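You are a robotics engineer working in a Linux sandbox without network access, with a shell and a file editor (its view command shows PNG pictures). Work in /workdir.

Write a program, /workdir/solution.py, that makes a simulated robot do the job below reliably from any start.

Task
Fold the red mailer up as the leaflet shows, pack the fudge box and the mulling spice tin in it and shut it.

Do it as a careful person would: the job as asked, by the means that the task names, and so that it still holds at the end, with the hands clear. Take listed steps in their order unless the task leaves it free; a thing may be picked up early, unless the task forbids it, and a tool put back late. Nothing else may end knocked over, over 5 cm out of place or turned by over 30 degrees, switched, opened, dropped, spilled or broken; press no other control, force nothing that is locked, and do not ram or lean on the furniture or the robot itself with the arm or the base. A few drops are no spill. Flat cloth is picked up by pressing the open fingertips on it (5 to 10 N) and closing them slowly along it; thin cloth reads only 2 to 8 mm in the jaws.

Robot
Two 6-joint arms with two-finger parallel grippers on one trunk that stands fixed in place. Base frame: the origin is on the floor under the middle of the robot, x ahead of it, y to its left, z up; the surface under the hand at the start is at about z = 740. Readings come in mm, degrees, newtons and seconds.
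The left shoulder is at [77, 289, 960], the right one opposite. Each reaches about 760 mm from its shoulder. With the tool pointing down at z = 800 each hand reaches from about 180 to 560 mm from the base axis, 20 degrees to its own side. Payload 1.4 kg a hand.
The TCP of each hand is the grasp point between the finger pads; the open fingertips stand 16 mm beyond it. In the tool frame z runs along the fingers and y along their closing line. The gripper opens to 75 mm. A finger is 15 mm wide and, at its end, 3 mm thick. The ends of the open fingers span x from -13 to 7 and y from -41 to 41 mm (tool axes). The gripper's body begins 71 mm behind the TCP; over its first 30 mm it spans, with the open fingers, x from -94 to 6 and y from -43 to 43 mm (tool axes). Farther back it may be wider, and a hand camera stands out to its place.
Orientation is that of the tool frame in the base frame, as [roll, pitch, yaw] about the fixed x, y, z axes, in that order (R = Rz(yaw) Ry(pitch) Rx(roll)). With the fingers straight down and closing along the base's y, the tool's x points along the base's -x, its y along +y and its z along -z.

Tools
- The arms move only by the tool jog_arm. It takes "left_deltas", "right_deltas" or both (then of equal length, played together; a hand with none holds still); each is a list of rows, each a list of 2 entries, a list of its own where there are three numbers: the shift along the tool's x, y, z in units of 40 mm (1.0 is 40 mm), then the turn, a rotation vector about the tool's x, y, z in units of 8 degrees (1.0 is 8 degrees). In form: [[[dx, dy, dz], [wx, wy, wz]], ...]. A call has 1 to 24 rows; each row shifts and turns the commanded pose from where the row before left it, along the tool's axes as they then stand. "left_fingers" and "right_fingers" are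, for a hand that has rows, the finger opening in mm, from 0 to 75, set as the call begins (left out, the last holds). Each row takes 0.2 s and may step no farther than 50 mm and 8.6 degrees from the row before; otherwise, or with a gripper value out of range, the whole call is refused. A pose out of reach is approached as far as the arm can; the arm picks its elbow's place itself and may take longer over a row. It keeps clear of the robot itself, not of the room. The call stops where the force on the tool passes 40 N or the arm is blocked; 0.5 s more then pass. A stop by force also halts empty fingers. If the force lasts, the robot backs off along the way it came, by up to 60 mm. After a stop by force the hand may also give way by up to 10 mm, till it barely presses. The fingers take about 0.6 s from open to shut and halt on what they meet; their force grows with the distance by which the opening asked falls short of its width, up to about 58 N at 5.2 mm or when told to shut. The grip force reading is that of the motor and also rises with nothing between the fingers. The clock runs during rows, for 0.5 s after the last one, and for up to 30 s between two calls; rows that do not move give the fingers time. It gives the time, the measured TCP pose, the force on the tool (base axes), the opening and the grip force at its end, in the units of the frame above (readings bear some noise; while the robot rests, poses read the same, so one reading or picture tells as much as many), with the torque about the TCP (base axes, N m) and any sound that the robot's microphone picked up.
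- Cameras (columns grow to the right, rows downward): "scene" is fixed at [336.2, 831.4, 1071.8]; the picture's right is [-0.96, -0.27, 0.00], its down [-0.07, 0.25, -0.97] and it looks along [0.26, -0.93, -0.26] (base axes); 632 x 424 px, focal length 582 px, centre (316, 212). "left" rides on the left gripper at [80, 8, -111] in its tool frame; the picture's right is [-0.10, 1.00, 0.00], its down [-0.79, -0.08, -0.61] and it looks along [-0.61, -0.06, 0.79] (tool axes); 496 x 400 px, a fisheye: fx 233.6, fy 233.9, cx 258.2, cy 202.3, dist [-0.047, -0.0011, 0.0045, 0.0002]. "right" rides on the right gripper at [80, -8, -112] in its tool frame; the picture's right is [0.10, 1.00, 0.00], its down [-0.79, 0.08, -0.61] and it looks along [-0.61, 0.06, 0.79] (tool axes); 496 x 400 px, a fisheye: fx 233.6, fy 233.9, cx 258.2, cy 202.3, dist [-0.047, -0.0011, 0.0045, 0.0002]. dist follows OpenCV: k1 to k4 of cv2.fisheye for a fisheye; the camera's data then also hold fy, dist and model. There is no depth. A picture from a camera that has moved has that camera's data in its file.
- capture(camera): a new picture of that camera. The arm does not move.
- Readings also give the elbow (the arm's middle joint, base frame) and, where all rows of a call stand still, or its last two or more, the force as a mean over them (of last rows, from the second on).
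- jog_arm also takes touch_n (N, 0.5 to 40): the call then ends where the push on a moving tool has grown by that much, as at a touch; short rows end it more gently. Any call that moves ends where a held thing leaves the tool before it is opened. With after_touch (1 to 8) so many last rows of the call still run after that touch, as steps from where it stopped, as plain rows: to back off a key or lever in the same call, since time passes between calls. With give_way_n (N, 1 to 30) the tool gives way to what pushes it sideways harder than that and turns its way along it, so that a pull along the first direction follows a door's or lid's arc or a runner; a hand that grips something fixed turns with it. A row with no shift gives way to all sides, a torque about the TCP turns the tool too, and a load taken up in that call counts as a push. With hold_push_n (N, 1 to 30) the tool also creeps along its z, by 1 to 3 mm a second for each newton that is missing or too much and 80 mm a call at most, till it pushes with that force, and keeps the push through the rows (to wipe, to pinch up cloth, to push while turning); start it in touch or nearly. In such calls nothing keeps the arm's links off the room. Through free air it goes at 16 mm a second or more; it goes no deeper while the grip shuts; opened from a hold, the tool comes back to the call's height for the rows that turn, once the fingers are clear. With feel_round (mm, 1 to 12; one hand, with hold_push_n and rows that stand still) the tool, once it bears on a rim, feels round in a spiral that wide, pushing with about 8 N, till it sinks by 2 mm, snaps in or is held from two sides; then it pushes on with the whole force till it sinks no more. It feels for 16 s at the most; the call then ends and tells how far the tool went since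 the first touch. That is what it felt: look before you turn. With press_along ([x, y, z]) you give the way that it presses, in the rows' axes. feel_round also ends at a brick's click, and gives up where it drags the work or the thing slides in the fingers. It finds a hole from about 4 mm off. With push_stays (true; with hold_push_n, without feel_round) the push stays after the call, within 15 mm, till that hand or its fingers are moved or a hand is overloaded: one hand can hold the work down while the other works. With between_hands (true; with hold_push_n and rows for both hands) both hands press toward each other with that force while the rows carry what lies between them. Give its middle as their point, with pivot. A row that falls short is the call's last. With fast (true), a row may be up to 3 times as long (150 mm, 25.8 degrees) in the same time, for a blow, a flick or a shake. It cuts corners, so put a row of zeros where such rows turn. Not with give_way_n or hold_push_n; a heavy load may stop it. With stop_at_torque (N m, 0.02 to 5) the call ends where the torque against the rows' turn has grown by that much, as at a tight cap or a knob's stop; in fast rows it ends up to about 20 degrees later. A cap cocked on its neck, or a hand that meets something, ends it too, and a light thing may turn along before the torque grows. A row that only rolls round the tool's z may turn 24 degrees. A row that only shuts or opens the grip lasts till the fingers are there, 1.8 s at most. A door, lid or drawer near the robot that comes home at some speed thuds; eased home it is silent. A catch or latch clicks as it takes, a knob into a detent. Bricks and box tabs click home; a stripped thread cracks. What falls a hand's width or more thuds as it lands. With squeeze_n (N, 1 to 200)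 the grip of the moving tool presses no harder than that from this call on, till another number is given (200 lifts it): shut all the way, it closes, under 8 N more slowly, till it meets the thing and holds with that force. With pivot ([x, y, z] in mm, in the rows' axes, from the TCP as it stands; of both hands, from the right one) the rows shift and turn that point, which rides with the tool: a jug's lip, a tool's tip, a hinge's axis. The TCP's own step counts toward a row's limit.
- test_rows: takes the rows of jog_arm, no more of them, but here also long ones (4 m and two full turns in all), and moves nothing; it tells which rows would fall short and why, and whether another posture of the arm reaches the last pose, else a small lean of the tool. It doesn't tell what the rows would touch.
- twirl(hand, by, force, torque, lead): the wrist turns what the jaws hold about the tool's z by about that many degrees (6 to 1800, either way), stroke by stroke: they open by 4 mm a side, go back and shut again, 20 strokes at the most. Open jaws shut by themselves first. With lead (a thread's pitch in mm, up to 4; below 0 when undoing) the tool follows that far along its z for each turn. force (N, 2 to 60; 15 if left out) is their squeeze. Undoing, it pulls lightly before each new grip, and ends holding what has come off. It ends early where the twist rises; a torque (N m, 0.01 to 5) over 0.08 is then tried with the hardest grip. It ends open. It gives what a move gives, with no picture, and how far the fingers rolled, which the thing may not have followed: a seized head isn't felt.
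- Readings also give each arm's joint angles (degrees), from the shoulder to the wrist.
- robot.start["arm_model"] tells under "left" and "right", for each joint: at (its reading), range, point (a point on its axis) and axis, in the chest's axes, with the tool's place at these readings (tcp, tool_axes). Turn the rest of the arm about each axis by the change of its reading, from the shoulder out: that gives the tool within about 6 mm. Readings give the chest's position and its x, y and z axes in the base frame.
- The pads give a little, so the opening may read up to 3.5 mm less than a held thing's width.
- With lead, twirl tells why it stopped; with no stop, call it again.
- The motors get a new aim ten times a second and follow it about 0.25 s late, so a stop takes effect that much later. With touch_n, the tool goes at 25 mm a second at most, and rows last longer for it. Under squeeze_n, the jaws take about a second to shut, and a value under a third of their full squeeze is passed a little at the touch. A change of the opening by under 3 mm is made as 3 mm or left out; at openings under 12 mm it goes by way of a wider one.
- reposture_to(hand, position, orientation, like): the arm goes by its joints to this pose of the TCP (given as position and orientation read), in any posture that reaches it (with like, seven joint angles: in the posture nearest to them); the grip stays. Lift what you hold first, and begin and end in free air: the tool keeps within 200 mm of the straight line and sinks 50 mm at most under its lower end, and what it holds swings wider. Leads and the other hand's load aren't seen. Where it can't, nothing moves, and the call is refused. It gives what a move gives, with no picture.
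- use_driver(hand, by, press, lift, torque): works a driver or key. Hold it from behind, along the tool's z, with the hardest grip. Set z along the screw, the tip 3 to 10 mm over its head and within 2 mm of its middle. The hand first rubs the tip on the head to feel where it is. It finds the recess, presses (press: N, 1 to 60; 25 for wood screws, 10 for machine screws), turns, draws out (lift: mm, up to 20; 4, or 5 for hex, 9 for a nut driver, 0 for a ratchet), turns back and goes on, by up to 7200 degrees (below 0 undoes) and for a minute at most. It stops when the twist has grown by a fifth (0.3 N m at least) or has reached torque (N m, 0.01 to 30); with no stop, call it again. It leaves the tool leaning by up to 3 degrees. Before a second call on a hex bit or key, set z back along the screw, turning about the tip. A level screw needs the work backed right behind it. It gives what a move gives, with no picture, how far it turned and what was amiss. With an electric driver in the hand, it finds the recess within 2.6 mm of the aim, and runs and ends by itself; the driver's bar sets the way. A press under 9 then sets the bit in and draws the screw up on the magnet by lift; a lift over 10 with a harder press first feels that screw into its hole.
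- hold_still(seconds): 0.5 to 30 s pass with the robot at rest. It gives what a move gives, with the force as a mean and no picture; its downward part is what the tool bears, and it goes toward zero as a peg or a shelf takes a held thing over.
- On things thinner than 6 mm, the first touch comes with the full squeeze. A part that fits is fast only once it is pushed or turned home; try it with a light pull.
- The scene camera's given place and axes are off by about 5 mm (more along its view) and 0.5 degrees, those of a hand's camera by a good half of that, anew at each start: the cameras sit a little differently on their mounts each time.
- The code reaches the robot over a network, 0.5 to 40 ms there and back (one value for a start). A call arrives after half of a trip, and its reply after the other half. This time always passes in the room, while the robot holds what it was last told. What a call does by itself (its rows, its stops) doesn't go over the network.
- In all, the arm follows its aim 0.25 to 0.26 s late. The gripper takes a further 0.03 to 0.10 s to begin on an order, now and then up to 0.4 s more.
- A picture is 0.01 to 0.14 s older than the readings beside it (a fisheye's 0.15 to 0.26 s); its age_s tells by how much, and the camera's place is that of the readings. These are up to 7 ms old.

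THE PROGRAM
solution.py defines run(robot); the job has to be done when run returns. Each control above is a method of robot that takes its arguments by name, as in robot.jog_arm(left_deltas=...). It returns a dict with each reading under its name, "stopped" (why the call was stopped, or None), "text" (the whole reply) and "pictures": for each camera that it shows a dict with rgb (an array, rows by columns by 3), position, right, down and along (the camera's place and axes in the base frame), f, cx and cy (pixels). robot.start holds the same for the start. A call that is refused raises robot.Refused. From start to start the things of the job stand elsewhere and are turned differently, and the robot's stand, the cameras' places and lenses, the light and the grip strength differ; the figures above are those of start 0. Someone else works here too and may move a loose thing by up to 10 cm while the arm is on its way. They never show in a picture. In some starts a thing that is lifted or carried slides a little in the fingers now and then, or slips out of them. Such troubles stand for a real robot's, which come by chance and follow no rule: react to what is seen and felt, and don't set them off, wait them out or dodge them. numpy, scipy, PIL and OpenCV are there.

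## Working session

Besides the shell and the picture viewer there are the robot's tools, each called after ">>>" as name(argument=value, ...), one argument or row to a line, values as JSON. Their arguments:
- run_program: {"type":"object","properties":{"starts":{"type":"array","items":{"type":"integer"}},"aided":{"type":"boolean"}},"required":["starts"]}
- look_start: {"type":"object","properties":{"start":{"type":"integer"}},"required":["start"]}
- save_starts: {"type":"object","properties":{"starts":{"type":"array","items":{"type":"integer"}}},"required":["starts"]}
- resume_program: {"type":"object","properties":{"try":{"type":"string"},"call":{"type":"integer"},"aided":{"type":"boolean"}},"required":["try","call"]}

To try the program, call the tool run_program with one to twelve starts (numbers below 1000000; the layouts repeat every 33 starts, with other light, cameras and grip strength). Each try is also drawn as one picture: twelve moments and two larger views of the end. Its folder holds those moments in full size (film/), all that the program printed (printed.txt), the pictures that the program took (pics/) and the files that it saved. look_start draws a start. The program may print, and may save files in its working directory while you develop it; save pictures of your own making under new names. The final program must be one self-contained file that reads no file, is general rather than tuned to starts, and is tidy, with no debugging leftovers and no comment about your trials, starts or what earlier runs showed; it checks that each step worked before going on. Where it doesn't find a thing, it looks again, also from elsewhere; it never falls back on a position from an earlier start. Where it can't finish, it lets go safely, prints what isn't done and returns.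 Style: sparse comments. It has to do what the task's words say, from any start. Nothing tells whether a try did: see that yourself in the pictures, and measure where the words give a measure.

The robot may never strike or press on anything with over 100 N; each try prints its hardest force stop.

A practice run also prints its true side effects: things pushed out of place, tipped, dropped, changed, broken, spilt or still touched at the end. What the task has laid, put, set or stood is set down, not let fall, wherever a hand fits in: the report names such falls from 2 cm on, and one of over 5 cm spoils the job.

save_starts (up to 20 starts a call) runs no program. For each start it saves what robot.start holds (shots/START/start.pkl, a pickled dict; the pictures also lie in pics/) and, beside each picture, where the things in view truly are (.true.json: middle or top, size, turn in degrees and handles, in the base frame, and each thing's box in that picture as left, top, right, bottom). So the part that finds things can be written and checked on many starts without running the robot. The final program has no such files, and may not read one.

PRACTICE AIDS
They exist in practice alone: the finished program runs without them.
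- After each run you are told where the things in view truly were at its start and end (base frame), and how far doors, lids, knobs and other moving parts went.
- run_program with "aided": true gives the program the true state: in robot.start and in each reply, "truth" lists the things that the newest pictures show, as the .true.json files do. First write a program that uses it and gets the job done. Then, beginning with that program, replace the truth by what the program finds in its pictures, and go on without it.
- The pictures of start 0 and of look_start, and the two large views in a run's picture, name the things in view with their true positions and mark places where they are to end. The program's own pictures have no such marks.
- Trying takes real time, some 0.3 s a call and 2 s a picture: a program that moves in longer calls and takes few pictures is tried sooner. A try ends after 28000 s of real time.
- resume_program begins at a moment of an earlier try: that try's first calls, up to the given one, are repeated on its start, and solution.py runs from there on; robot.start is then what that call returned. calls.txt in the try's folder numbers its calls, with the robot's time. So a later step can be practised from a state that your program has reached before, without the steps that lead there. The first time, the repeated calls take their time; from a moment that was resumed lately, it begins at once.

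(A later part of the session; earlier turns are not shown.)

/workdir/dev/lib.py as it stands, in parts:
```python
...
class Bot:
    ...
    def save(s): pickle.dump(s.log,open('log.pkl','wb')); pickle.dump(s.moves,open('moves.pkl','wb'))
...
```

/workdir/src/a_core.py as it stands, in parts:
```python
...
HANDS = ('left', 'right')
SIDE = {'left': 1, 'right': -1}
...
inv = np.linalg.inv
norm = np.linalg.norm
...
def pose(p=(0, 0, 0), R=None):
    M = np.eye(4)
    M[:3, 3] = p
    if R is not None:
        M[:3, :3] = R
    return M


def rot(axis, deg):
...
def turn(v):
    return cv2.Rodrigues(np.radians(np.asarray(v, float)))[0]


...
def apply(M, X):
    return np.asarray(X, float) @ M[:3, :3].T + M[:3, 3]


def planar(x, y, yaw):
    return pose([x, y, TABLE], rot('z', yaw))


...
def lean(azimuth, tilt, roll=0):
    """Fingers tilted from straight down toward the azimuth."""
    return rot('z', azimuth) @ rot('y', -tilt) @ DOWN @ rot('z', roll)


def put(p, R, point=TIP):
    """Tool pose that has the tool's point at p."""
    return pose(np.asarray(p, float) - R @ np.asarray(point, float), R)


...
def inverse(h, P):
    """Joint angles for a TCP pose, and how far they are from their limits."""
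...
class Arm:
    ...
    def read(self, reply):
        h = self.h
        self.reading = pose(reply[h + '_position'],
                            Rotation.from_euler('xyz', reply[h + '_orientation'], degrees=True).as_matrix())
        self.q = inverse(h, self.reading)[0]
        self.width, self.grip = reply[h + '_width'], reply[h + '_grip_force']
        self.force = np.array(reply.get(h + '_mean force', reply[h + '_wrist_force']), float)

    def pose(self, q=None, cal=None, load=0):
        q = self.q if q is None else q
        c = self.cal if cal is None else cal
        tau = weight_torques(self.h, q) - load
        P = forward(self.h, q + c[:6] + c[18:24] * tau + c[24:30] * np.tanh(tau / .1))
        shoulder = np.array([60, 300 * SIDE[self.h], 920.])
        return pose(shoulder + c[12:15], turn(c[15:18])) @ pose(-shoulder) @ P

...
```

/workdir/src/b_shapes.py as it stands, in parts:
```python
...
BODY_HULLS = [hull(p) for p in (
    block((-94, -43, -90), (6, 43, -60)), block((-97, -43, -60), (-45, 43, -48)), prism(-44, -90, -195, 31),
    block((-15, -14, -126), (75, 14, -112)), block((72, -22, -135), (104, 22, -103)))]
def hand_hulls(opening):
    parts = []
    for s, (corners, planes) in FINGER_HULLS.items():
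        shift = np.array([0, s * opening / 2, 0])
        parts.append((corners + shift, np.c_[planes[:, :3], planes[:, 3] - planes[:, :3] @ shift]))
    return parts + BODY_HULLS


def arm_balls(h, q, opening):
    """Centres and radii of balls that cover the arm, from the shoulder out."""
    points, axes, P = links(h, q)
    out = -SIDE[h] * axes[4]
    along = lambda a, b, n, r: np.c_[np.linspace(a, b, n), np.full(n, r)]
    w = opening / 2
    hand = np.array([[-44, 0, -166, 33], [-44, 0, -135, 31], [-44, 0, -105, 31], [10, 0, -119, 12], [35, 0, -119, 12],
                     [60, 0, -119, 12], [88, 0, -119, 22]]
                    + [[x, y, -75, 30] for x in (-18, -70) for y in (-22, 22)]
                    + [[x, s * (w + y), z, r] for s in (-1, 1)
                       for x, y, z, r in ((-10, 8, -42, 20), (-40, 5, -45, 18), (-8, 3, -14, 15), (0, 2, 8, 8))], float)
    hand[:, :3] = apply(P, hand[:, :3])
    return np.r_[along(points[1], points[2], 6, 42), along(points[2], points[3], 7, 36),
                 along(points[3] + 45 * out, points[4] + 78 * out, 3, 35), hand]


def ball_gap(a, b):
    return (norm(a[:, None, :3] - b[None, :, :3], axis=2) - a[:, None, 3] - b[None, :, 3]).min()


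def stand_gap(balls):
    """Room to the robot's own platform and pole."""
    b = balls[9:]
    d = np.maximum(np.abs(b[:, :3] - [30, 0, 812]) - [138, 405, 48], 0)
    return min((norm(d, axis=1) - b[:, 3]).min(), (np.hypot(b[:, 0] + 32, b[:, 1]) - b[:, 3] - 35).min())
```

```bash
cd /workdir && python3 -c "
import json
d=json.load(open('shots/2/pics/000_scene.true.json'))
for t in (d if isinstance(d,list) else d.get('things',d)): print(t)
"; cat runs/023_start2/log.txt | head -30; cat runs/023_start2/printed.txt | tail -20
```

```text
{'name': 'red mailer', 'centre': [394.0, 55.0, 741.0], 'size': [186.0, 113.0, 3.0], 'yaw': -88.0, 'tilt': 0, 'foot_top_z': [740.0, 743.0], 'box': [260, 248, 331, 283]}
{'name': 'fudge box', 'centre': [485.0, 322.0, 749.0], 'size': [125.0, 42.0, 18.0], 'yaw': 28.0, 'tilt': 0, 'foot_top_z': [740.0, 758.0], 'box': [169, 295, 238, 317]}
{'name': 'red mailer inside', 'top': [398.0, 55.0, 743.0], 'size': [142.0, 86.0], 'yaw': -88.0}
{'name': 'mulling spice tin', 'centre': [320.0, -296.0, 749.0], 'size': [80.0, 48.0, 18.0], 'yaw': -126.0, 'tilt': 0, 'foot_top_z': [740.0, 758.0], 'box': [349, 213, 381, 227]}
{'name': 'red mailer right front ear', 'centre': [312.0, -63.0, 741.0], 'handles': [[317.0, -83.0, 741.0]], 'moves': 'turns', 'axis': [-1.0, -0.04, 0.0], 'pivot': [309.0, -39.0, 741.0], 'now': -0.0, 'shut_open': [90.0, 0.0], 'box': [333, 246, 358, 256]}
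{'name': 'red mailer right inner wall', 'centre': [402.0, -139.0, 741.0], 'handles': [[403.0, -162.0, 741.0]], 'moves': 'turns', 'axis': [-1.0, -0.04, 0.0], 'pivot': [401.0, -108.0, 741.0], 'now': 0.0, 'shut_open': [90.0, 0.0], 'box': [296, 231, 342, 243]}
{'name': 'red mailer right wall top', 'centre': [401.0, -105.0, 741.0], 'moves': 'turns', 'axis': [-1.0, -0.04, 0.0], 'pivot': [401.0, -101.0, 741.0], 'now': 0.0, 'shut_open': [90.0, 0.0], 'box': [297, 239, 337, 244]}
{'name': 'red mailer right outer wall', 'centre': [399.0, -70.0, 741.0], 'moves': 'turns', 'axis': [-1.0, -0.04, 0.0], 'pivot': [398.0, -38.0, 741.0], 'now': -0.0, 'shut_open': [90.0, 0.0], 'box': [287, 239, 338, 253]}
{'name': 'red mailer front wall', 'centre': [306.0, 51.0, 741.0], 'moves': 'turns', 'axis': [-0.04, 1.0, 0.0], 'pivot': [338.0, 53.0, 741.0], 'now': 0.0, 'shut_open': [90.0, 0.0], 'box': [310, 253, 357, 287]}
{'name': 'red mailer right back ear', 'centre': [485.0, -56.0, 741.0], 'handles': [[482.0, -76.0, 741.0]], 'moves': 'turns', 'axis': [-1.0, -0.04, 0.0], 'pivot': [486.0, -31.0, 741.0], 'now': 0.0, 'shut_open': [90.0, 0.0], 'box': [263, 239, 291, 248]}
{'name': 'red mailer back wall', 'centre': [482.0, 59.0, 741.0], 'moves': 'turns', 'axis': [0.04, -1.0, 0.0], 'pivot': [451.0, 57.0, 741.0], 'now': -0.0, 'shut_open': [90.0, 0.0], 'box': [232, 246, 286, 277]}
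{'name': 'red mailer right lid wing', 'centre': [573.0, -43.0, 741.0], 'handles': [[585.0, -65.0, 741.0]], 'moves': 'turns', 'axis': [-1.0, -0.04, 0.0], 'pivot': [570.0, -20.0, 741.0], 'now': 0.0, 'shut_open': [90.0, 0.0], 'box': [224, 236, 261, 246]}
{'name': 'red mailer left front ear', 'centre': [303.0, 166.0, 741.0], 'handles': [[306.0, 186.0, 741.0]], 'moves': 'turns', 'axis': [1.0, 0.04, 0.0], 'pivot': [302.0, 141.0, 741.0], 'now': -0.0, 'shut_open': [90.0, 0.0], 'box': [305, 283, 338, 297]}
{'name': 'red mailer left outer wall', 'centre': [389.0, 180.0, 741.0], 'moves': 'turns', 'axis': [1.0, 0.04, 0.0], 'pivot': [390.0, 148.0, 741.0], 'now': -0.0, 'shut_open': [90.0, 0.0], 'box': [247, 277, 310, 297]}
{'name': 'red mailer lid', 'centre': [568.0, 62.0, 741.0], 'moves': 'turns', 'axis': [0.04, -1.0, 0.0], 'pivot': [513.0, 60.0, 741.0], 'now': -0.0, 'shut_open': [90.0, 0.0], 'box': [189, 242, 260, 272]}
{'name': 'red mailer left inner wall', 'centre': [386.0, 249.0, 741.0], 'handles': [[385.0, 272.0, 741.0]], 'moves': 'turns', 'axis': [1.0, 0.04, 0.0], 'pivot': [387.0, 218.0, 741.0], 'now': 0.0, 'shut_open': [90.0, 0.0], 'box': [237, 290, 298, 311]}
left 186 0.52 pred err [-5.  -1.1 -2.4] fit 0.1 track [-2.2  5.1 -3.6]
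left 194 0.37 pred err [ 1.6 -0.1 -0.8] fit 0.4 track [-0.8 -0.3 -0.9]
left 198 0.51 pred err [-1.4  0.6 -0.1] fit 0.65 track [-2.3  2.6 -2.7]
left 155 0.57 pred err [-0.5 -0.5 -0.6] fit 0.59 track [-0.   0.8 -1.2]
left 170 0.39 pred err [-2.2  0.2 -0.8] fit 0.69 track [ 2.4 -0.5  0.5]
left 145 0.32 pred err [ 0.8  0.3 -0.2] fit 0.64 track [-3.8  1.2 -3.9]
left 130 0.44 pred err [-0.9  2.8  0.5] fit 0.72 track [2.1 0.9 3.5]
[ 0.2 -0.   0.5  1.7 -0.   1.2  0.1  0.   0.1  0.1  0.  -0.3 11.3  0.7 -1.8  0.3 -1.2 -0.   0.1  0.1  0.   0.3  0.5  0.3  0.1 -0.   0.   0.2  0.1  0.1] [[-2.4 -2.3 -2.5 -2.5 -4.1 -2.7 -2.5]
 [ 0.9  0.9  0.9  0.8  0.   0.9  0.9]
 [-2.3 -2.6 -2.5 -2.5 -0.2 -2.1 -2.5]] [[0.3 0.8 0.8 0.5 0.5 0.2]
 [0.4 0.8 0.4 0.5 0.5 0.4]]
right 187 0.4 pred err [-2.5 -2.2 -0.2] fit 0.05 track [-2.4  3.6  0.4]
right 189 0.39 pred err [-2.3 -1.4 -0.5] fit 0.52 track [-1.6  1.2 -2.8]
right 197 0.47 pred err [ 0.4  0.1 -0.9] fit 0.66 track [1.  0.8 0.2]
right 160 0.51 pred err [ 1.  -1.2 -0.5] fit 0.62 track [-0.7 -0.1 -0.7]
right 174 0.34 pred err [ 1.6  0.4 -0.6] fit 0.64 track [-1.5 -1.8  0.2]
right 133 0.4 pred err [0.4 1.1 0.1] fit 0.61 track [1.2 2.1 0.4]
right 127 0.68 pred err [1.  3.1 1.6] fit 0.78 track [ 0.6  0.9 -0.2]
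[-0.  -0.2  0.1 -0.1  0.7  1.1 -0.2 -0.1 -0.2 -0.1  0.1  0.5 -1.3  4.1 -1.9 -0.1 -1.  -0.   0.1  0.1  0.   0.3  0.5  0.3  0.1 -0.   0.   0.1  0.1  0.1] [[ 0.3  0.6  0.2  0.4  0.3  0.3  0.3 -0.3]
 [-0.4 -0.4 -0.5 -0.3 -0.3 -0.3 -0.3 -0.3]
 [ 0.5  0.1  0.5  0.3  0.4  0.5  0.2  0.4]] [[0.4 1.  0.9 0.3 0.6 0.4]
 [0.3 0.8 0.7 0.5 0.6 0.4]]
CHECKPOINT cal 023_start2 33
left hand would fall short: row 21, 22, 23, 24 (row 21: the arm would meet the robot's body; short by 11.0 mm and 6.0 degrees; no clear posture reaches the last pose from here; it does with the tool turned by [13.0, 20.0, 18.0] degrees about the base axes) [523.6 524.7 526.1 524.6 523.1 521.5 519.9 518.1 503.4 488.3 474.5 460.4 446.8 434.3 421.8 410.4 400.3 387.3 375.6 365.2 356.2 348.5 342.1 336.8 332.5] [114.1 105.8  97.8  90.2  83.2  76.9  71.5  67.2  63.3  55.9  47.6  40.2  34.3  30.   27.3  25.   22.   17.7  14.5   5.8  -7.1 -18.3 -26.3 -35.  -35. ]
left hand would fall short: row 22 (row 22: the arm would meet the other arm; short by 11.0 mm and 1.0 degrees; another posture of the arm reaches the last pose)
right hand would fall short: row 22 (row 22: the arm would meet the other arm; short by 11.0 mm and 0.0 degrees; another posture of the arm reaches the last pose) [523.6 522.8 522.2 521.5 510.  477.3 444.6 412.1 379.8 347.5 315.4 283.4 251.5 219.8 188.2 156.9 125.9  95.3  63.8  32.7   2.5 -21.  -23.4 -34.4 -47.4] [114.1 113.  110.9 109.4 108.2 107.4 107.  107.1 107.6 108.6 109.9 109.5 103.6  98.1  93.   88.5  84.6  81.3  78.8  77.1  76.2  76.2  77.2  79.   81.6]
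left hand would fall short: row 23, 24 (row 23: the arm would meet the other arm; short by 5.0 mm and 0.0 degrees; another posture of the arm reaches the last pose)
right hand would fall short: row 24 (row 24: the arm would meet the other arm; short by 12.0 mm and 1.0 degrees; another posture of the arm reaches the last pose) [523.6 522.1 521.1 520.2 517.4 486.4 455.4 424.6 393.8 363.2 332.7 302.3 272.2 242.4 212.9 183.9 154.8 125.6  97.4  70.2  46.7  26.9   8.1  -0.9 -25.3] [114.1 115.1 114.8 115.  115.4 116.1 117.  118.2 119.6 114.2 107.9 102.2  97.5  93.7  91.1  89.7  89.6  90.8  93.3  97.1 102.1 108.1 114.5 121.  127.3]
```

```bash
cd /workdir && python3 -c "
from PIL import Image
import glob
ims=[Image.open(f'shots/{i}/pics/000_scene.png').convert('RGB') for i in (2,5,7,9)]
W=Image.new('RGB',(1264,848))
for k,im in enumerate(ims): W.paste(im,((k%2)*632,(k//2)*424))
W.save('dev/a.png')
"
```

```text
(no output)
```

View /workdir/dev/a.png

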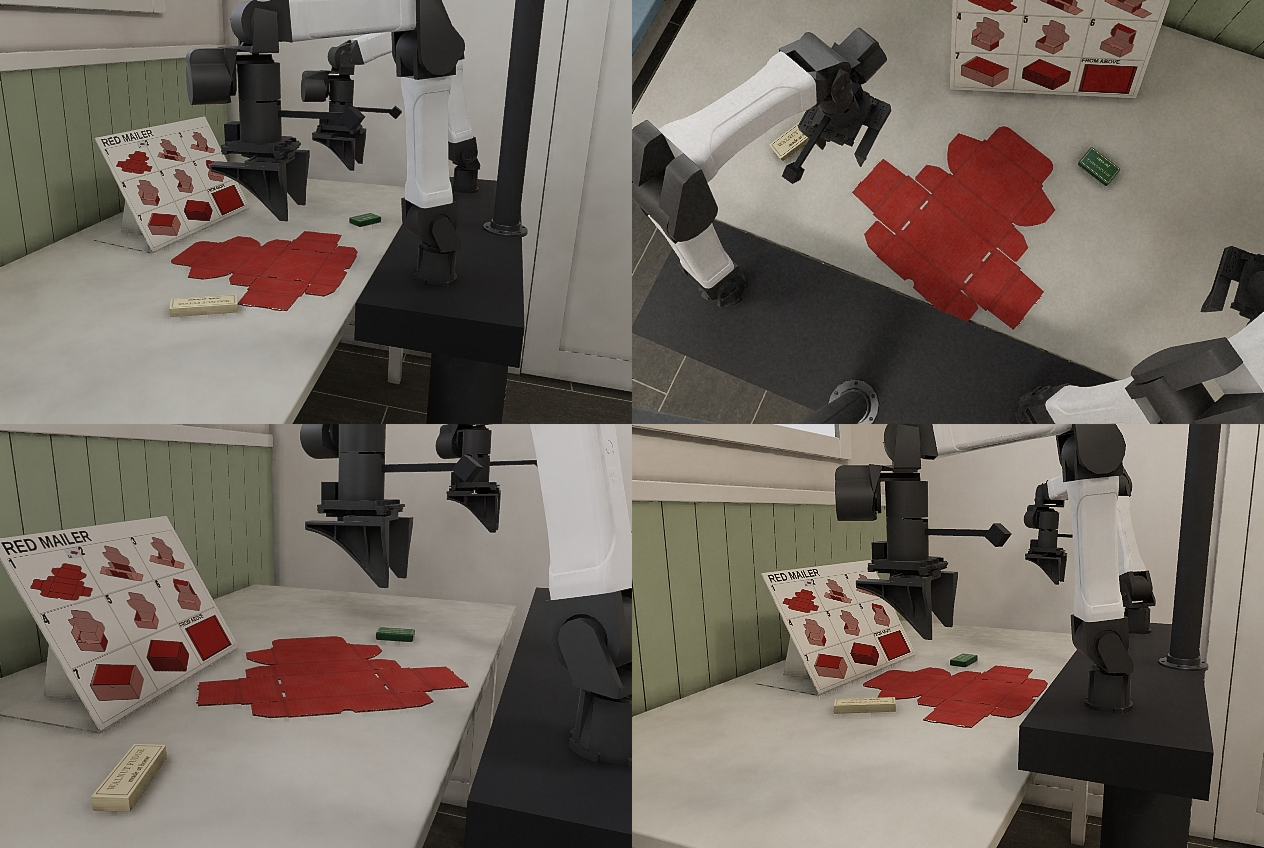

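```bash
cd /workdir && cat dev/e5.py && cat > dev/t8.py <<'EOF'
import pickle,re,sys
exec(open('/workdir/src/a_core.py').read()); exec(open('/workdir/src/b_shapes.py').read())
np.set_printoptions(precision=0, suppress=True, linewidth=220)
D=pickle.load(open('/workdir/runs/023_start2/tr.pkl','rb'))
A=[];Bd=[];okA=[];okB=[]
for poses,text in D:
    m=[(int(a),b) for a,b in re.findall(r'\(row (\d+): ([^;]*);',text)]
    first=min(m) if m else (99,'')
    for i in range(1,25):
        balls={h:arm_balls(h,inverse(h,poses[h][i])[0],75) for h in HANDS}
        d=norm(balls['left'][:,None,:3]-balls['right'][None,:,:3],axis=2)-balls['left'][:,None,3]-balls['right'][None,:,3]
        g=d.min(); s=min(stand_gap(b) for b in balls.values())
        if i<first[0]: okA.append(g); okB.append(s)
        elif i==first[0]:
            if 'other arm' in first[1]: A.append((g,*np.unravel_index(d.argmin(),d.shape)))
            elif 'body' in first[1]: Bd.append(s)
A=np.array(sorted(A)); print(len(A),A[:,0]); print(A[-12:].T); print(np.sort(Bd)); print(np.sort(okA)[:30],np.sort(okB)[:30])
EOF
python3 dev/t8.py
```

```text
def run(robot):
    H=Hands(Spy(robot)); B=true_box(H.robot)
    dev_calibrate(H,B); checkpoint(H,'cal',B=B)
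    rng=np.random.default_rng(0); D=[]
    while len(D)<260:
        tg={}; solo=len(D)%4==0
        for h in HANDS:
            s=SIDE[h]
            for _ in range(100):
                P=put([rng.uniform(200,330) if solo else rng.uniform(300,480),s*(rng.uniform(150,300) if solo else rng.uniform(-60,110)),rng.uniform(745,840)],lean(-s*rng.uniform(-20,130),rng.uniform(0,55),rng.uniform(-180,180)))
                if min(inverse(h,blend(H.arm[h].aim,P,t))[1] for t in np.linspace(0,1,12))>2: break
            tg[h]=P
        ps={h:[blend(H.arm[h].aim,tg[h],t) for t in np.linspace(0,1,25)] for h in HANDS}
        bl={h:[arm_balls(h,inverse(h,P)[0],75) for P in ps[h]] for h in HANDS}
        g=[ball_gap(a,b) for a,b in zip(bl['left'],bl['right'])]; sg=[min(stand_gap(a),stand_gap(b)) for a,b in zip(bl['left'],bl['right'])]
        if (solo and min(sg)>0) or (not solo and (min(g)>10 or min(sg)<25)): continue
        rows={h+'_deltas':[[(gap(a,b)[:3]/40).tolist(),(gap(a,b)[3:]/8).tolist()] for a,b in zip(ps[h][:-1],ps[h][1:])] for h in HANDS}
        try: r=robot.test_rows(**rows)
        except robot.Refused as e: say('refused',e); continue
        D.append((ps,r['text']))
        if len(D)<4: say(r['text'][:900],np.array(g),np.array(sg))
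    pickle.dump(D,open('tr.pkl','wb'))
111 [-45. -42. -41. -39. -39. -38. -38. -37. -37. -36. -36. -35. -34. -33. -33. -32. -32. -30. -30. -30. -30. -30. -29. -29. -29. -29. -29. -29. -27. -27. -26. -26. -25. -24. -24. -23. -23. -23. -21. -21. -21. -20. -20.
 -19. -18. -18. -17. -17. -15. -15. -15. -15. -15. -15. -14. -14. -13. -13. -13. -12. -12. -12. -12. -11. -11. -10. -10.  -9.  -9.  -9.  -8.  -8.  -8.  -7.  -7.  -5.  -4.  -4.  -4.  -3.  -3.  -1.  -1.   0.   1.   2.
   3.   3.   3.   3.   4.   5.   7.   7.   8.  10.  13.  15.  15.  16.  16.  17.  20.  20.  21.  30.  33.  33.  34.  41.  53.]
[[16. 16. 17. 20. 20. 21. 30. 33. 33. 34. 41. 53.]
 [26. 22. 25. 16. 26. 32. 26. 27. 34. 26. 16. 25.]
 [32. 16. 26. 31. 17. 31. 16. 26. 28. 16. 26. 16.]]
[-35. -24. -22. -21. -18. -17. -16. -16. -16. -16. -15. -14. -14. -13. -13. -13. -12. -12. -10. -10.  -9.  -8.  -7.  -7.  -7.  -7.  -7.  -6.  -6.  -6.  -5.  -5.  -5.  -4.  -4.  -4.  -2.  -2.  -1.  -1.  -1.  -0.   7.
  28.  39.  53.  53.  64.  65.]
[-65. -65. -56. -53. -51. -49. -48. -47. -47. -46. -44. -44. -43. -43. -42. -42. -42. -42. -42. -41. -40. -39. -39. -39. -39. -39. -38. -38. -38. -38.] [-35. -35. -35. -35. -29. -26. -24. -20. -18. -15. -14. -14. -14. -13. -13. -13. -13. -12. -11. -10. -10. -10. -10. -10. -10. -10.  -9.  -8.  -8.  -8.]
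```

```bash
cd /workdir && sed -i 's/    out = -SIDE\[h\] \* axes\[4\]/    out = SIDE[h] * axes[4]/' src/b_shapes.py && python3 dev/t8.py
```

```text
111 [-45. -45. -42. -41. -41. -39. -39. -38. -38. -38. -37. -37. -36. -36. -36. -35. -35. -34. -34. -33. -33. -33. -33. -32. -32. -32. -32. -31. -31. -30. -30. -30. -30. -30. -30. -30. -29. -29. -29. -29. -29. -29. -29.
 -28. -27. -27. -27. -26. -26. -25. -25. -25. -24. -24. -24. -24. -23. -23. -23. -23. -22. -22. -22. -21. -21. -20. -20. -20. -20. -20. -19. -19. -19. -19. -18. -18. -18. -18. -18. -18. -17. -17. -16. -15. -15. -15.
 -15. -14. -14. -14. -14. -13. -13. -13. -12. -12. -11.  -9.  -8.  -8.  -7.  -7.  -7.  -6.  -6.  -5.  -5.  -3.  -3.  -3.  -2.]
[[-8. -7. -7. -7. -6. -6. -5. -5. -3. -3. -3. -2.]
 [26. 16. 12. 12. 15. 26. 16. 33. 14. 15. 25. 11.]
 [24. 15. 15. 15. 14. 15. 15. 26. 15. 16. 26. 15.]]
[-22. -21. -18. -17. -16. -16. -16. -16. -15. -14. -14. -13. -13. -13. -12. -12. -10. -10. -10.  -9.  -8.  -7.  -7.  -7.  -7.  -7.  -6.  -6.  -6.  -5.  -5.  -5.  -4.  -4.  -4.  -3.  -2.  -2.  -1.  -1.  -1.  -0.   7.
  28.  39.  53.  53.  64.  65.]
[-65. -59. -57. -57. -56. -54. -53. -52. -51. -51. -49. -49. -49. -48. -47. -46. -46. -44. -44. -44. -44. -44. -43. -43. -43. -42. -42. -42. -42. -42.] [-15. -14. -13. -12. -11. -10. -10. -10. -10. -10. -10.  -9.  -8.  -8.  -8.  -8.  -7.  -7.  -7.  -6.  -6.  -6.  -6.  -5.  -5.  -5.  -5.  -5.  -4.  -4.]
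```

```bash
cd /workdir && cat > dev/t8.py <<'EOF'
import pickle,re,sys
exec(open('/workdir/src/a_core.py').read()); exec(open('/workdir/src/b_shapes.py').read())
np.set_printoptions(precision=0, suppress=True, linewidth=220)
D=pickle.load(open('/workdir/runs/023_start2/tr.pkl','rb'))
ok=[]
for poses,text in D:
    m=[(int(a),b,h) for h,a,b in re.findall(r'(left|right) hand would fall short: [^(]*\(row (\d+): ([^;]*);',text)]
    first=min(m) if m else (99,'')
    for i in range(1,25):
        for h in HANDS:
            q=inverse(h,poses[h][i])[0]; b=arm_balls(h,q,75); s=stand_gap(b)
            own=np.r_[b[:9],[[60,300*SIDE[h],z,45] for z in (880,920,960)]]
            d=norm(own[:,None,:3]-b[None,16:,:3],axis=2)-own[:,None,3]-b[None,16:,3]
            if i==first[0] and h==first[2] and 'body' in first[1] and s>0: print(h,round(s),round(d.min()),np.unravel_index(d.argmin(),d.shape),q)
            elif i<first[0]: ok.append(d.min())
print(np.sort(ok)[:30])
EOF
python3 dev/t8.py
```

```text
left 53 -13 (np.int64(0), np.int64(6)) [  5. -26. 143.  47.  85. -11.]
right 64 -8 (np.int64(0), np.int64(6)) [ 15. -23. 143.  45. 106.  -5.]
left 54 -7 (np.int64(0), np.int64(6)) [ -3. -10. 141.  44.  84.   2.]
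left 65 -6 (np.int64(0), np.int64(6)) [ -4. -12. 144.  39.  93.  -4.]
right 53 -12 (np.int64(0), np.int64(6)) [ -4. -14. 143.  43.  79.  -9.]
right 7 -12 (np.int64(9), np.int64(6)) [ -2. -17. 159.  26.  51. -24.]
left 39 -11 (np.int64(0), np.int64(6)) [  6. -14. 146.  40.  83. -12.]
[-8. -8. -7. -6. -6. -5. -5. -5. -5. -4. -4. -3. -3. -3. -2. -1. -1. -1. -1. -1. -0.  0.  2.  2.  2.  2.  3.  3.  3.  3.]
```

```bash
cd /workdir && python3 - <<'EOF'
s=open('src/b_shapes.py').read()
s=s[:s.index('def stand_gap')]+'''def stand_gap(h, balls):
    """Room to the robot's platform, its pole and the arm's own upper part."""
    b = balls[9:]
    d = np.maximum(np.abs(b[:, :3] - [30, 0, 812]) - [138, 405, 48], 0)
    own = np.r_[balls[:9], [[60, 300 * SIDE[h], z, 45] for z in (880, 920, 960)]]
    return min((norm(d, axis=1) - b[:, 3]).min(), (np.hypot(b[:, 0] + 32, b[:, 1]) - b[:, 3] - 35).min(),
               ball_gap(own, balls[16:]))


def hull_gaps(P, opening, points):
    """Distance of each point from the fingers and from the hand's body."""
    X = apply(inv(P), points)
    d = np.array([(X @ planes[:, :3].T + planes[:, 3]).max(1) for _, planes in hand_hulls(opening)])
    return d[:2].min(0), d[2:].min(0)
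'''
open('src/b_shapes.py','w').write(s)
EOF
cat > src/c_mailer.py <<'EOF'


# ---------------------------------------------------------------- the mailer
# Its frame: x to the right, y toward the lid, z up from the table. Outlines are those of the flat blank.

OUT = {'left': -1, 'right': 1}


def both_sides(half):
    return half + [(-x, y) for x, y in half[::-1]]


PANELS = {  # parent, a point on the crease, the way out from it, outline
    'base': (None, (0, 0), (0, 0), both_sides([(94, -56.5), (94, 56.5)])),
    'front wall': ('base', (0, -56.5), (0, -1), both_sides([(0, -109), (8, -112), (11, -120), (90, -120), (90, -56.5)])),
    'back wall': ('base', (0, 56.5), (0, 1), both_sides([(90, 56.5), (90, 119)])),
    'lid': ('back wall', (0, 119), (0, 1), both_sides([(82, 119), (82, 229)])),
    'tuck flap': ('lid', (0, 229), (0, 1), both_sides([(77, 229), (77, 266), (72, 279), (59, 284)]))}
EAR = [(90, 61), (141, 61), (141, 103.5), (116, 116.5), (90, 116.5)]
for _side, _s in OUT.items():
    for _name, _parent, _x, _outline in (
            ('front ear', 'front wall', 90, [(x, -y) for x, y in EAR[::-1]]),
            ('back ear', 'back wall', 90, EAR),
            ('outer wall', 'base', 94, [(94, -58), (156, -58), (156, 58), (94, 58)]),
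            ('wall top', _side + ' outer wall', 156, [(156, -53), (163.5, -52.5), (163.5, 52.5), (156, 53)]),
            ('inner wall', _side + ' wall top', 163.5, [(163.5, -52.5), (223.5, -51), (223.5, 51), (163.5, 52.5)]),
            ('lid wing', 'lid', 82, [(82, 122), (100, 127), (120, 146), (134, 170), (134, 203), (82, 221)])):
        PANELS[_side + ' ' + _name] = (_parent, (_s * _x, 0), (_s, 0), [(_s * x, y) for x, y in _outline[::_s]])


def dots(outline, spacing=7):
    corners = np.array(outline, float)
    rim = [np.linspace(a, b, int(norm(b - a) / 4) + 2)[:-1] for a, b in zip(corners, np.roll(corners, -1, 0))]
    lo, hi = corners.min(0), corners.max(0)
    inside = [(x, y) for x in np.arange(lo[0], hi[0], spacing) for y in np.arange(lo[1], hi[1], spacing)
              if cv2.pointPolygonTest(corners.astype(np.float32), (x, y), True) > 2]
    flat = np.vstack(rim + [np.reshape(inside, (-1, 2))])
    return np.c_[flat, np.full(len(flat), 1.5)]


DOTS = {name: dots(panel[3]) for name, panel in PANELS.items()}


def frames(angles):
    """Where each panel of the flat blank is when the creases stand at these angles."""
    F = {'base': np.eye(4)}
    for name, (parent, at, out, _) in PANELS.items():
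        if parent:
            R = turn(np.array([out[1], -out[0], 0.]) * angles.get(name, 0))
            at = np.array([*at, 1.5])
            F[name] = F[parent] @ pose(at - R @ at, R)
    return F


def card_dots(angles, without=()):
    return np.vstack([apply(M, DOTS[name]) for name, M in frames(angles).items() if name not in without])
EOF
cat > dev/pl.py <<'EOF'
import glob
for f in sorted(glob.glob('/workdir/src/[a-c]_*.py')): exec(open(f).read())
np.set_printoptions(precision=1, suppress=True, linewidth=220)
def canon(x,y=0,yaw=0): return planar(x,y,-90+yaw)
def rooms(h,P,opening,B,angles,other=None,skip=(),cloud=None):
    """P in box frame -> dict of margins"""
    W=B@P; q,m=inverse(h,W); b=arm_balls(h,q,opening)
    X=card_dots(angles) if cloud is None else cloud
    f,body=hull_gaps(P,opening,X)
    Xt=apply(inv(P),X); neartip=Xt[:,2]>16-22
    fin=hull_gaps(P,opening,card_dots(angles,skip))[0].min() if skip else (f[~neartip].min())
    low=min(apply(P,c)[:,2].min() for c,_ in BODY_HULLS)
    bb=np.c_[apply(inv(B),b[:16,:3]),b[:16,3]]
    arm=(norm(bb[:,None,:3]-X[None,::5],axis=2)-bb[:,3:]).min()
    r=dict(joint=m,stand=stand_gap(h,b),body=body.min()-1.5,finger=fin-1.5,table=low,arm=arm)
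    if other is not None: r['other']=ball_gap(b,other)
    return r
def worst(rs):
    return {k:round(float(min(r[k] for r in rs)),1) for k in rs[0]}
def balls_at(h,P,B,opening): return arm_balls(h,inverse(h,B@P)[0],opening)
def draw(items,angles,fn='/workdir/dev/a.png',views=((0,0),(90,0),(0,90)),scale=1.1,size=520):
    ims=[]
    for az,el in views:
        V=rot('x',-90+el)@rot('z',-az); im=np.full((size,size,3),255,np.uint8)
        pr=lambda X:(lambda Y:np.c_[size/2+Y[:,0]*scale,size*.72-Y[:,1]*scale-(el>45)*size*.2])(np.asarray(X,float)@V.T).astype(np.int32)
        for n,M in frames(angles).items():
            o=np.array(PANELS[n][3],float); cv2.polylines(im,[pr(apply(M,np.c_[o,np.full(len(o),1.5)]))],True,(0,0,200),1,cv2.LINE_AA)
        for (P,op),col in zip(items,((200,0,0),(0,130,0),(0,0,0),(150,0,150))):
            for c,_ in hand_hulls(op): cv2.polylines(im,[cv2.convexHull(pr(apply(P,c)))],True,col,1,cv2.LINE_AA)
        ims.append(im)
    im=np.hstack(ims)
    if fn: cv2.imwrite(fn,im)
    return im
EOF
cat > dev/p1.py <<'EOF'
exec(open('/workdir/dev/pl.py').read())
import itertools
# front wall pusher (closed fingers), holder
for xc in (335,365,395):
  B=canon(xc)
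  best=[]
  for az,tilt,roll in itertools.product((0,20,40,60,80),(15,25,35,45),(-90,-60,-30,0,30,60,90)):
    R=lean(az,tilt,roll); rs=[]
    for t in (25,60,90,130,165):
        A={'front wall':t}; F=frames(A)['front wall']
        P=put(apply(F,[-60,-56.5-52,-4]),R)
        rs.append(rooms('left',P,0,B,A))
    w=worst(rs); best.append((min(w['joint'],w['stand'],w['body'],w['table']),az,tilt,roll,w))
  print(xc)
  for b in sorted(best,key=lambda b:-b[0])[:6]: print(b)
EOF
python3 dev/p1.py
```

```text
Traceback (most recent call last):
  File "/workdir/dev/p1.py", line 12, in <module>
    rs.append(rooms('left',P,0,B,A))
              ~~~~~^^^^^^^^^^^^^^^^
  File "<string>", line 11, in rooms
ValueError: zero-size array to reduction operation minimum which has no identity
```

```bash
cd /workdir && sed -i 's/neartip=Xt\[:,2\]>16-22/neartip=(Xt[:,2]>16-22)\&(np.abs(Xt[:,0]+5)<30)\&(np.abs(Xt[:,1])<opening\/2+20)\&(Xt[:,2]<40)/' dev/pl.py && time python3 dev/p1.py
```

```text
335
(9.0, 0, 15, 0, {'joint': 41.8, 'stand': 9.0, 'body': 48.6, 'finger': 17.5, 'table': 90.3, 'arm': 162.4})
(9.0, 0, 25, 0, {'joint': 32.9, 'stand': 9.0, 'body': 42.1, 'finger': 10.7, 'table': 82.4, 'arm': 167.3})
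(9.0, 0, 35, 0, {'joint': 24.8, 'stand': 9.0, 'body': 34.5, 'finger': 3.3, 'table': 56.3, 'arm': 166.0})
(9.0, 0, 45, 0, {'joint': 17.8, 'stand': 9.0, 'body': 20.1, 'finger': -0.9, 'table': 29.1, 'arm': 162.2})
(6.9, 0, 15, -90, {'joint': 41.3, 'stand': 6.9, 'body': 38.8, 'finger': 10.5, 'table': 69.2, 'arm': 168.6})
(6.9, 20, 15, -90, {'joint': 34.8, 'stand': 6.9, 'body': 39.6, 'finger': 10.0, 'table': 69.2, 'arm': 164.1})
365
(39.0, 0, 15, 0, {'joint': 46.8, 'stand': 39.0, 'body': 48.6, 'finger': 17.5, 'table': 90.3, 'arm': 162.2})
(38.2, 0, 25, 0, {'joint': 38.2, 'stand': 39.0, 'body': 42.1, 'finger': 10.7, 'table': 82.4, 'arm': 166.8})
(30.6, 0, 35, 0, {'joint': 30.6, 'stand': 39.0, 'body': 34.5, 'finger': 3.3, 'table': 56.3, 'arm': 164.9})
(28.4, 20, 15, 0, {'joint': 45.7, 'stand': 28.4, 'body': 48.6, 'finger': 14.4, 'table': 90.3, 'arm': 165.5})
(27.3, 40, 15, 30, {'joint': 44.0, 'stand': 27.3, 'body': 48.8, 'finger': 15.5, 'table': 84.8, 'arm': 160.3})
(25.9, 0, 15, -30, {'joint': 49.7, 'stand': 25.9, 'body': 48.6, 'finger': 11.3, 'table': 84.8, 'arm': 167.5})
395
(48.8, 40, 15, 30, {'joint': 48.8, 'stand': 57.3, 'body': 48.8, 'finger': 15.5, 'table': 84.8, 'arm': 161.0})
(48.6, 0, 15, -30, {'joint': 51.5, 'stand': 55.6, 'body': 48.6, 'finger': 11.3, 'table': 84.8, 'arm': 167.7})
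(48.6, 0, 15, 0, {'joint': 52.3, 'stand': 69.0, 'body': 48.6, 'finger': 17.5, 'table': 90.3, 'arm': 162.1})
(48.6, 20, 15, 0, {'joint': 51.1, 'stand': 58.3, 'body': 48.6, 'finger': 14.4, 'table': 90.3, 'arm': 165.6})
(48.2, 60, 15, 60, {'joint': 49.0, 'stand': 48.2, 'body': 49.2, 'finger': 17.5, 'table': 76.5, 'arm': 153.5})
(47.3, 20, 15, 30, {'joint': 47.3, 'stand': 48.6, 'body': 48.6, 'finger': 17.1, 'table': 84.8, 'arm': 159.9})
real	0m5.130s
user	0m5.301s
sys	0m0.031s
```

```bash
cd /workdir && sed -n '/^def run/,$p' runs/019_start13/solution.py; cat runs/019_start13/log.txt | cut -c1-220; grep -h '!' runs/*/log.txt | cut -c1-330 | sort | uniq | head -12
```

```text
def run(robot):
    H,x=restore(robot,'013_start13','cal'); B=x['B']; h='left'; arm=H.arm[h]; spy=H.robot
    R0=lean(0,0,0); sg=np.sign(R0[1,1]); X=-60
    far=lambda:(0,arm.width/2*sg,16)
    P=lambda p,a:B@put(p,rot('x',-a)@R0,far())
    F=lambda n:{h:(np.array([0,0,-n]),far())}
    N=18; wall=lambda:spy.truth['front wall']['now']
    H.move(left=P([X,-50,80],-2.8))
    for k,end in enumerate((35,42,42,42)):
        p=np.array([X,-49,3.]); B=true_box(spy)
        H.move(left=P(p+[0,0,10],-2.8),step=20); H.settle(h)
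        H.move(left=P(p+[0,0,-2],-2.8),step=5); H.move(left=P(p,-2.8),force=F(N))
        H.move(left=P(p,-2.8),force=F(N),fingers={h:0},squeeze_n=14,wait=8)
        p=apply(inv(B)@arm.now(),far()); p[2]=3
        H.move(left=[P(p,a) for a in np.arange(3,end,7)]+[P(p,end)],force=F(N),spin=8,wait=0); show(H,f'a',B,[h],far())
        H.move(left=pose([0,0,20])@arm.now(),fingers={h:75},step=8)
        H.move(left=P([X,-51,90],-2.8)); show(H,'away',B,[h],far())
        if wall()>19: break
    B=true_box(spy); Rr=lean(150,35,0); q=np.array([60,35,3.])
    H.move(right=B@put(q+[0,0,60],Rr),fingers={'right':0},squeeze_n=200); H.move(right=B@put(q+[0,0,-3],Rr),step=10); H.move(right=B@put(q,Rr),force={'right':([0,0,-20],TIP)}); show(H,'hold',B,['right'])
    checkpoint(H,'up',B=B)
    R=rot('x',30)@R0; near=(0,-37.5*sg,16)
    A=lambda t,r:B@put([X,-56.5-r*np.cos(np.radians(t)),1.5+r*np.sin(np.radians(t))],R,near)
    H.move(left=A(40,110)); H.move(left=A(5,72)); H.move(left=A(8,55),step=8); show(H,'under',B,[h],near); t0=8
    for end in (45,70,90,110,130,150,165,175):
        H.move(left=[A(t,50) for t in np.arange(t0,end,8)]+[A(end,50)]); show(H,f'to{end}',B,[h],near)
        snap(H,'scene',f'g{end}')
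        t0=max(8,end*.35-10)
        H.move(left=[A(t,50) for t in np.arange(end,t0,-8)]+[A(t0,50)]); show(H,f'back',B,[h],near)
    H.robot.hold_still(seconds=30); show(H,'30s',B,[h])
    H.robot.hold_still(seconds=30); show(H,'30s',B,[h])
    snap(H,'scene','f')
[37] a        l:[-58.3 -55.1   4.3] e[-2.   2.4 -1.8] r[ 0.5  0.3 -0.2] F[-1.2  1.1 15.6] w56.2 g0 | F=11 | [406.0, 78.0, 741.0] -73.0 0
[39] away     l:[-58.7 -50.1  91.4] e[1.3 0.9 1.4] r[ 0.2 -0.5  0.1] F[0.1 0.5 0.1] w74.9 g0 | F=11 | [405.0, 78.0, 742.0] -73.0 0
[44] a        l:[-58.7 -58.5   4.9] e[-1.1  0.6  0.5] r[ 0.8  0.4 -0.1] F[ 0.3 -1.4 19.2] w57.7 g12 | F=55 | [403.0, 77.0, 741.0] -73.0 0
[46] away     l:[-58.8 -50.1  90.9] e[1.2 0.9 0.9] r[ 0.2 -0.4  0.1] F[0.6 1.  0.6] w74.9 g0 | F=23 | [403.0, 77.0, 742.0] -73.0 0
[49] hold     r:[60.9 34.2  8.5] e[ 0.9 -0.8  5.5] r[-0.1 -0.2 -0. ] F[ 1.1 -4.8 26.3] w0.0 g42 | F=23 | [404.0, 78.0, 741.0] -73.0 0
CHECKPOINT up 019_start13 49
[52] under    l:[ -60.7 -111.9    8.6] e[-0.7 -0.9 -0.5] r[-0.  -0.  -0.1] F[-0.2 -0.7  0.3] w74.9 g0 | F=23 | [404.0, 78.0, 741.0] -73.0 0
[53] to45     l:[-61.1 -97.9  32.6] e[-1.1 -6.1 -4.3] r[-1.5 -0.1 -0. ] F[ 0.5 -1.8 -3.3] w74.9 g1 | F=38 | [404.0, 78.0, 741.0] -73.0 0
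[55] back     l:[ -61.1 -108.1    6.2] e[-1.1 -2.  -2.2] r[-0.3  0.4 -0.1] F[-0.1  0.9  1.1] w74.9 g0 | F=24 | [404.0, 78.0, 741.0] -73.0 0
[56] to70     l:[-64.3 -85.9  42.4] e[ -4.3 -12.3  -6.1] r[-2.9  0.6 -0.4] F[-0.2 -2.9 -2.5] w74.9 g1 | F=48 | [407.0, 81.0, 741.0] -75.0 0
[58] back     l:[ -61.2 -105.9   12.8] e[-1.2 -1.  -1.3] r[-0.2  0.1 -0.1] F[0.5 0.3 0.3] w74.9 g0 | F=24 | [407.0, 81.0, 741.0] -75.0 0
[59] to90     l:[-68.  -69.   47.3] e[ -8.  -12.5  -4.2] r[-3.3  1.8 -0.7] F[-1.8 -3.3 -0.8] w74.9 g0 | F=52 | [415.0, 88.0, 741.0] -81.0 0
[61] back     l:[ -56.6 -102.2   19.8] e[3.4 0.9 0. ] r[ 0.3 -1.  -0.1] F[-0.2 -0.   0.8] w74.9 g0 | F=25 | [416.0, 88.0, 741.0] -81.0 0
[62] to110    l:[-56.7 -37.3  51.1] e[3.3 2.1 2.6] r[ 0.6 -0.5  0.2] F[ 1.5 -0.  -0.4] w74.9 g0 | F=25 | [416.0, 88.0, 741.0] -81.0 0
[64] back     l:[-57.9 -98.7  26.5] e[2.1 1.8 1.1] r[ 0.3 -0.4  0.1] F[ 0.4 -0.4  0.1] w74.9 g0 | F=25 | [416.0, 88.0, 741.0] -81.0 0
[65] to130    l:[-57.6 -19.8  42.8] e[2.4 4.6 3. ] r[ 0.6 -0.3  0.2] F[-1.  -0.1 -0.4] w74.9 g0 | F=25 | [416.0, 88.0, 741.0] -81.0 0
[67] back     l:[-59.1 -96.7  30.4] e[ 0.9  0.5 -0.1] r[ 0.2 -0.1  0.2] F[0.2 0.8 1.6] w74.9 g0 | F=25 | [416.0, 88.0, 741.0] -81.0 0
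[68] to150    l:[-59.5 -14.9  37.6] e[ 0.5 -1.7 11.1] r[ 0.6 -0.4 -0.4] F[-2.8 -5.5  6.2] w74.9 g0 | F=25 | [416.0, 88.0, 741.0] -81.0 0
[70] back     l:[-59.4 -91.7  32.7] e[ 0.6  1.7 -2.6] r[ 0.2 -0.1 -0.1] F[ 0.1  0.5 -0.3] w74.9 g0 | F=25 | [416.0, 88.0, 741.0] -81.0 0
[71] to165    l:[-56.1  -7.1  34.9] e[ 3.9  1.1 20.4] r[ 2.5 -1.  -0.1] F[ -8.9 -14.4  15.3] w74.5 g0 | F=25 | [416.0, 88.0, 741.0] -81.0 0
[73] back     l:[-57.3 -90.4  35.6] e[ 2.7 -0.3 -2.9] r[ 0.1 -0.3  0.2] F[-0.8  0.6  0.1] w74.9 g0 | F=25 | [416.0, 88.0, 741.0] -81.0 0
[74] to175    l:[-48.    7.9  31. ] e[12.  14.6 25.1] r[ 5.  -3.3  1.1] F[ -7.2 -11.4  14.8] w74.9 g0 | F=25 | [416.0, 88.0, 741.0] -81.0 0
[76] back     l:[-62.1 -88.9  37.2] e[-2.1 -1.1 -3.3] r[-0.2  0.6 -0.1] F[0.1 0.1 0.1] w74.9 g0 | F=25 | [416.0, 88.0, 741.0] -81.0 0
[77] 30s      l:[-61.9 -56.4  55.8] e[-1.9 -1.1 -3.4] r[-0.2  0.6 -0.1] F[0.1 0.1 0.1] w74.9 g0 | F=25 | [416.0, 88.0, 741.0] -81.0 0
[78] 30s      l:[-61.9 -56.4  55.8] e[-1.9 -1.1 -3.4] r[-0.2  0.6 -0.1] F[0.1 0.1 0.1] w74.9 g0 | F=25 | [416.0, 88.0, 741.0] -81.0 0
   ! 54 ['right hand out of reach, approached as far as the arm can: row 2 (row 2: the arm would meet the other arm; short by 11.0 mm and 2.0 degrees)']
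   ! 55 ['left hand out of reach, approached as far as the arm can: row 1 (row 1: the arm would meet the other arm; short by 15.0 mm and 6.0 degrees)']
   ! 56 ['left hand out of reach, approached as far as the arm can: row 1 (row 1: the arm would meet the other arm; short by 23.0 mm and 2.0 degrees)']
   ! 57 ['left hand out of reach, approached as far as the arm can: row 1 (row 1: the arm would meet the other arm; short by 15.0 mm and 3.0 degrees)']
   ! 58 ['left hand out of reach, approached as far as the arm can: row 1 (row 1: the arm would meet the other arm; short by 18.0 mm and 5.0 degrees)']
   ! 60 ['left hand out of reach, approached as far as the arm can: row 1 (row 1: the arm would meet the other arm; short by 26.0 mm and 3.0 degrees)']
   ! 61 ['left hand out of reach, approached as far as the arm can: row 1 (row 1: the arm would meet the other arm; short by 19.0 mm and 5.0 degrees)']
   ! 63 ['left hand out of reach, approached as far as the arm can: row 1 (row 1: the arm would meet the other arm; short by 26.0 mm and 3.0 degrees)']
   ! 64 ['left hand out of reach, approached as far as the arm can: row 1 (row 1: the arm would meet the other arm; short by 19.0 mm and 4.0 degrees)']
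   ! 66 ['left hand out of reach, approached as far as the arm can: row 1 (row 1: the arm would meet the other arm; short by 21.0 mm and 2.0 degrees)']
   ! 67 ['left hand out of reach, approached as far as the arm can: row 3 (row 3: the arm would meet the other arm; short by 4.0 mm and 0.0 degrees)']
   ! 69 ['left hand out of reach, approached as far as the arm can: row 4 (row 4: the arm would meet the other arm; short by 7.0 mm and 0.0 degrees)']
```

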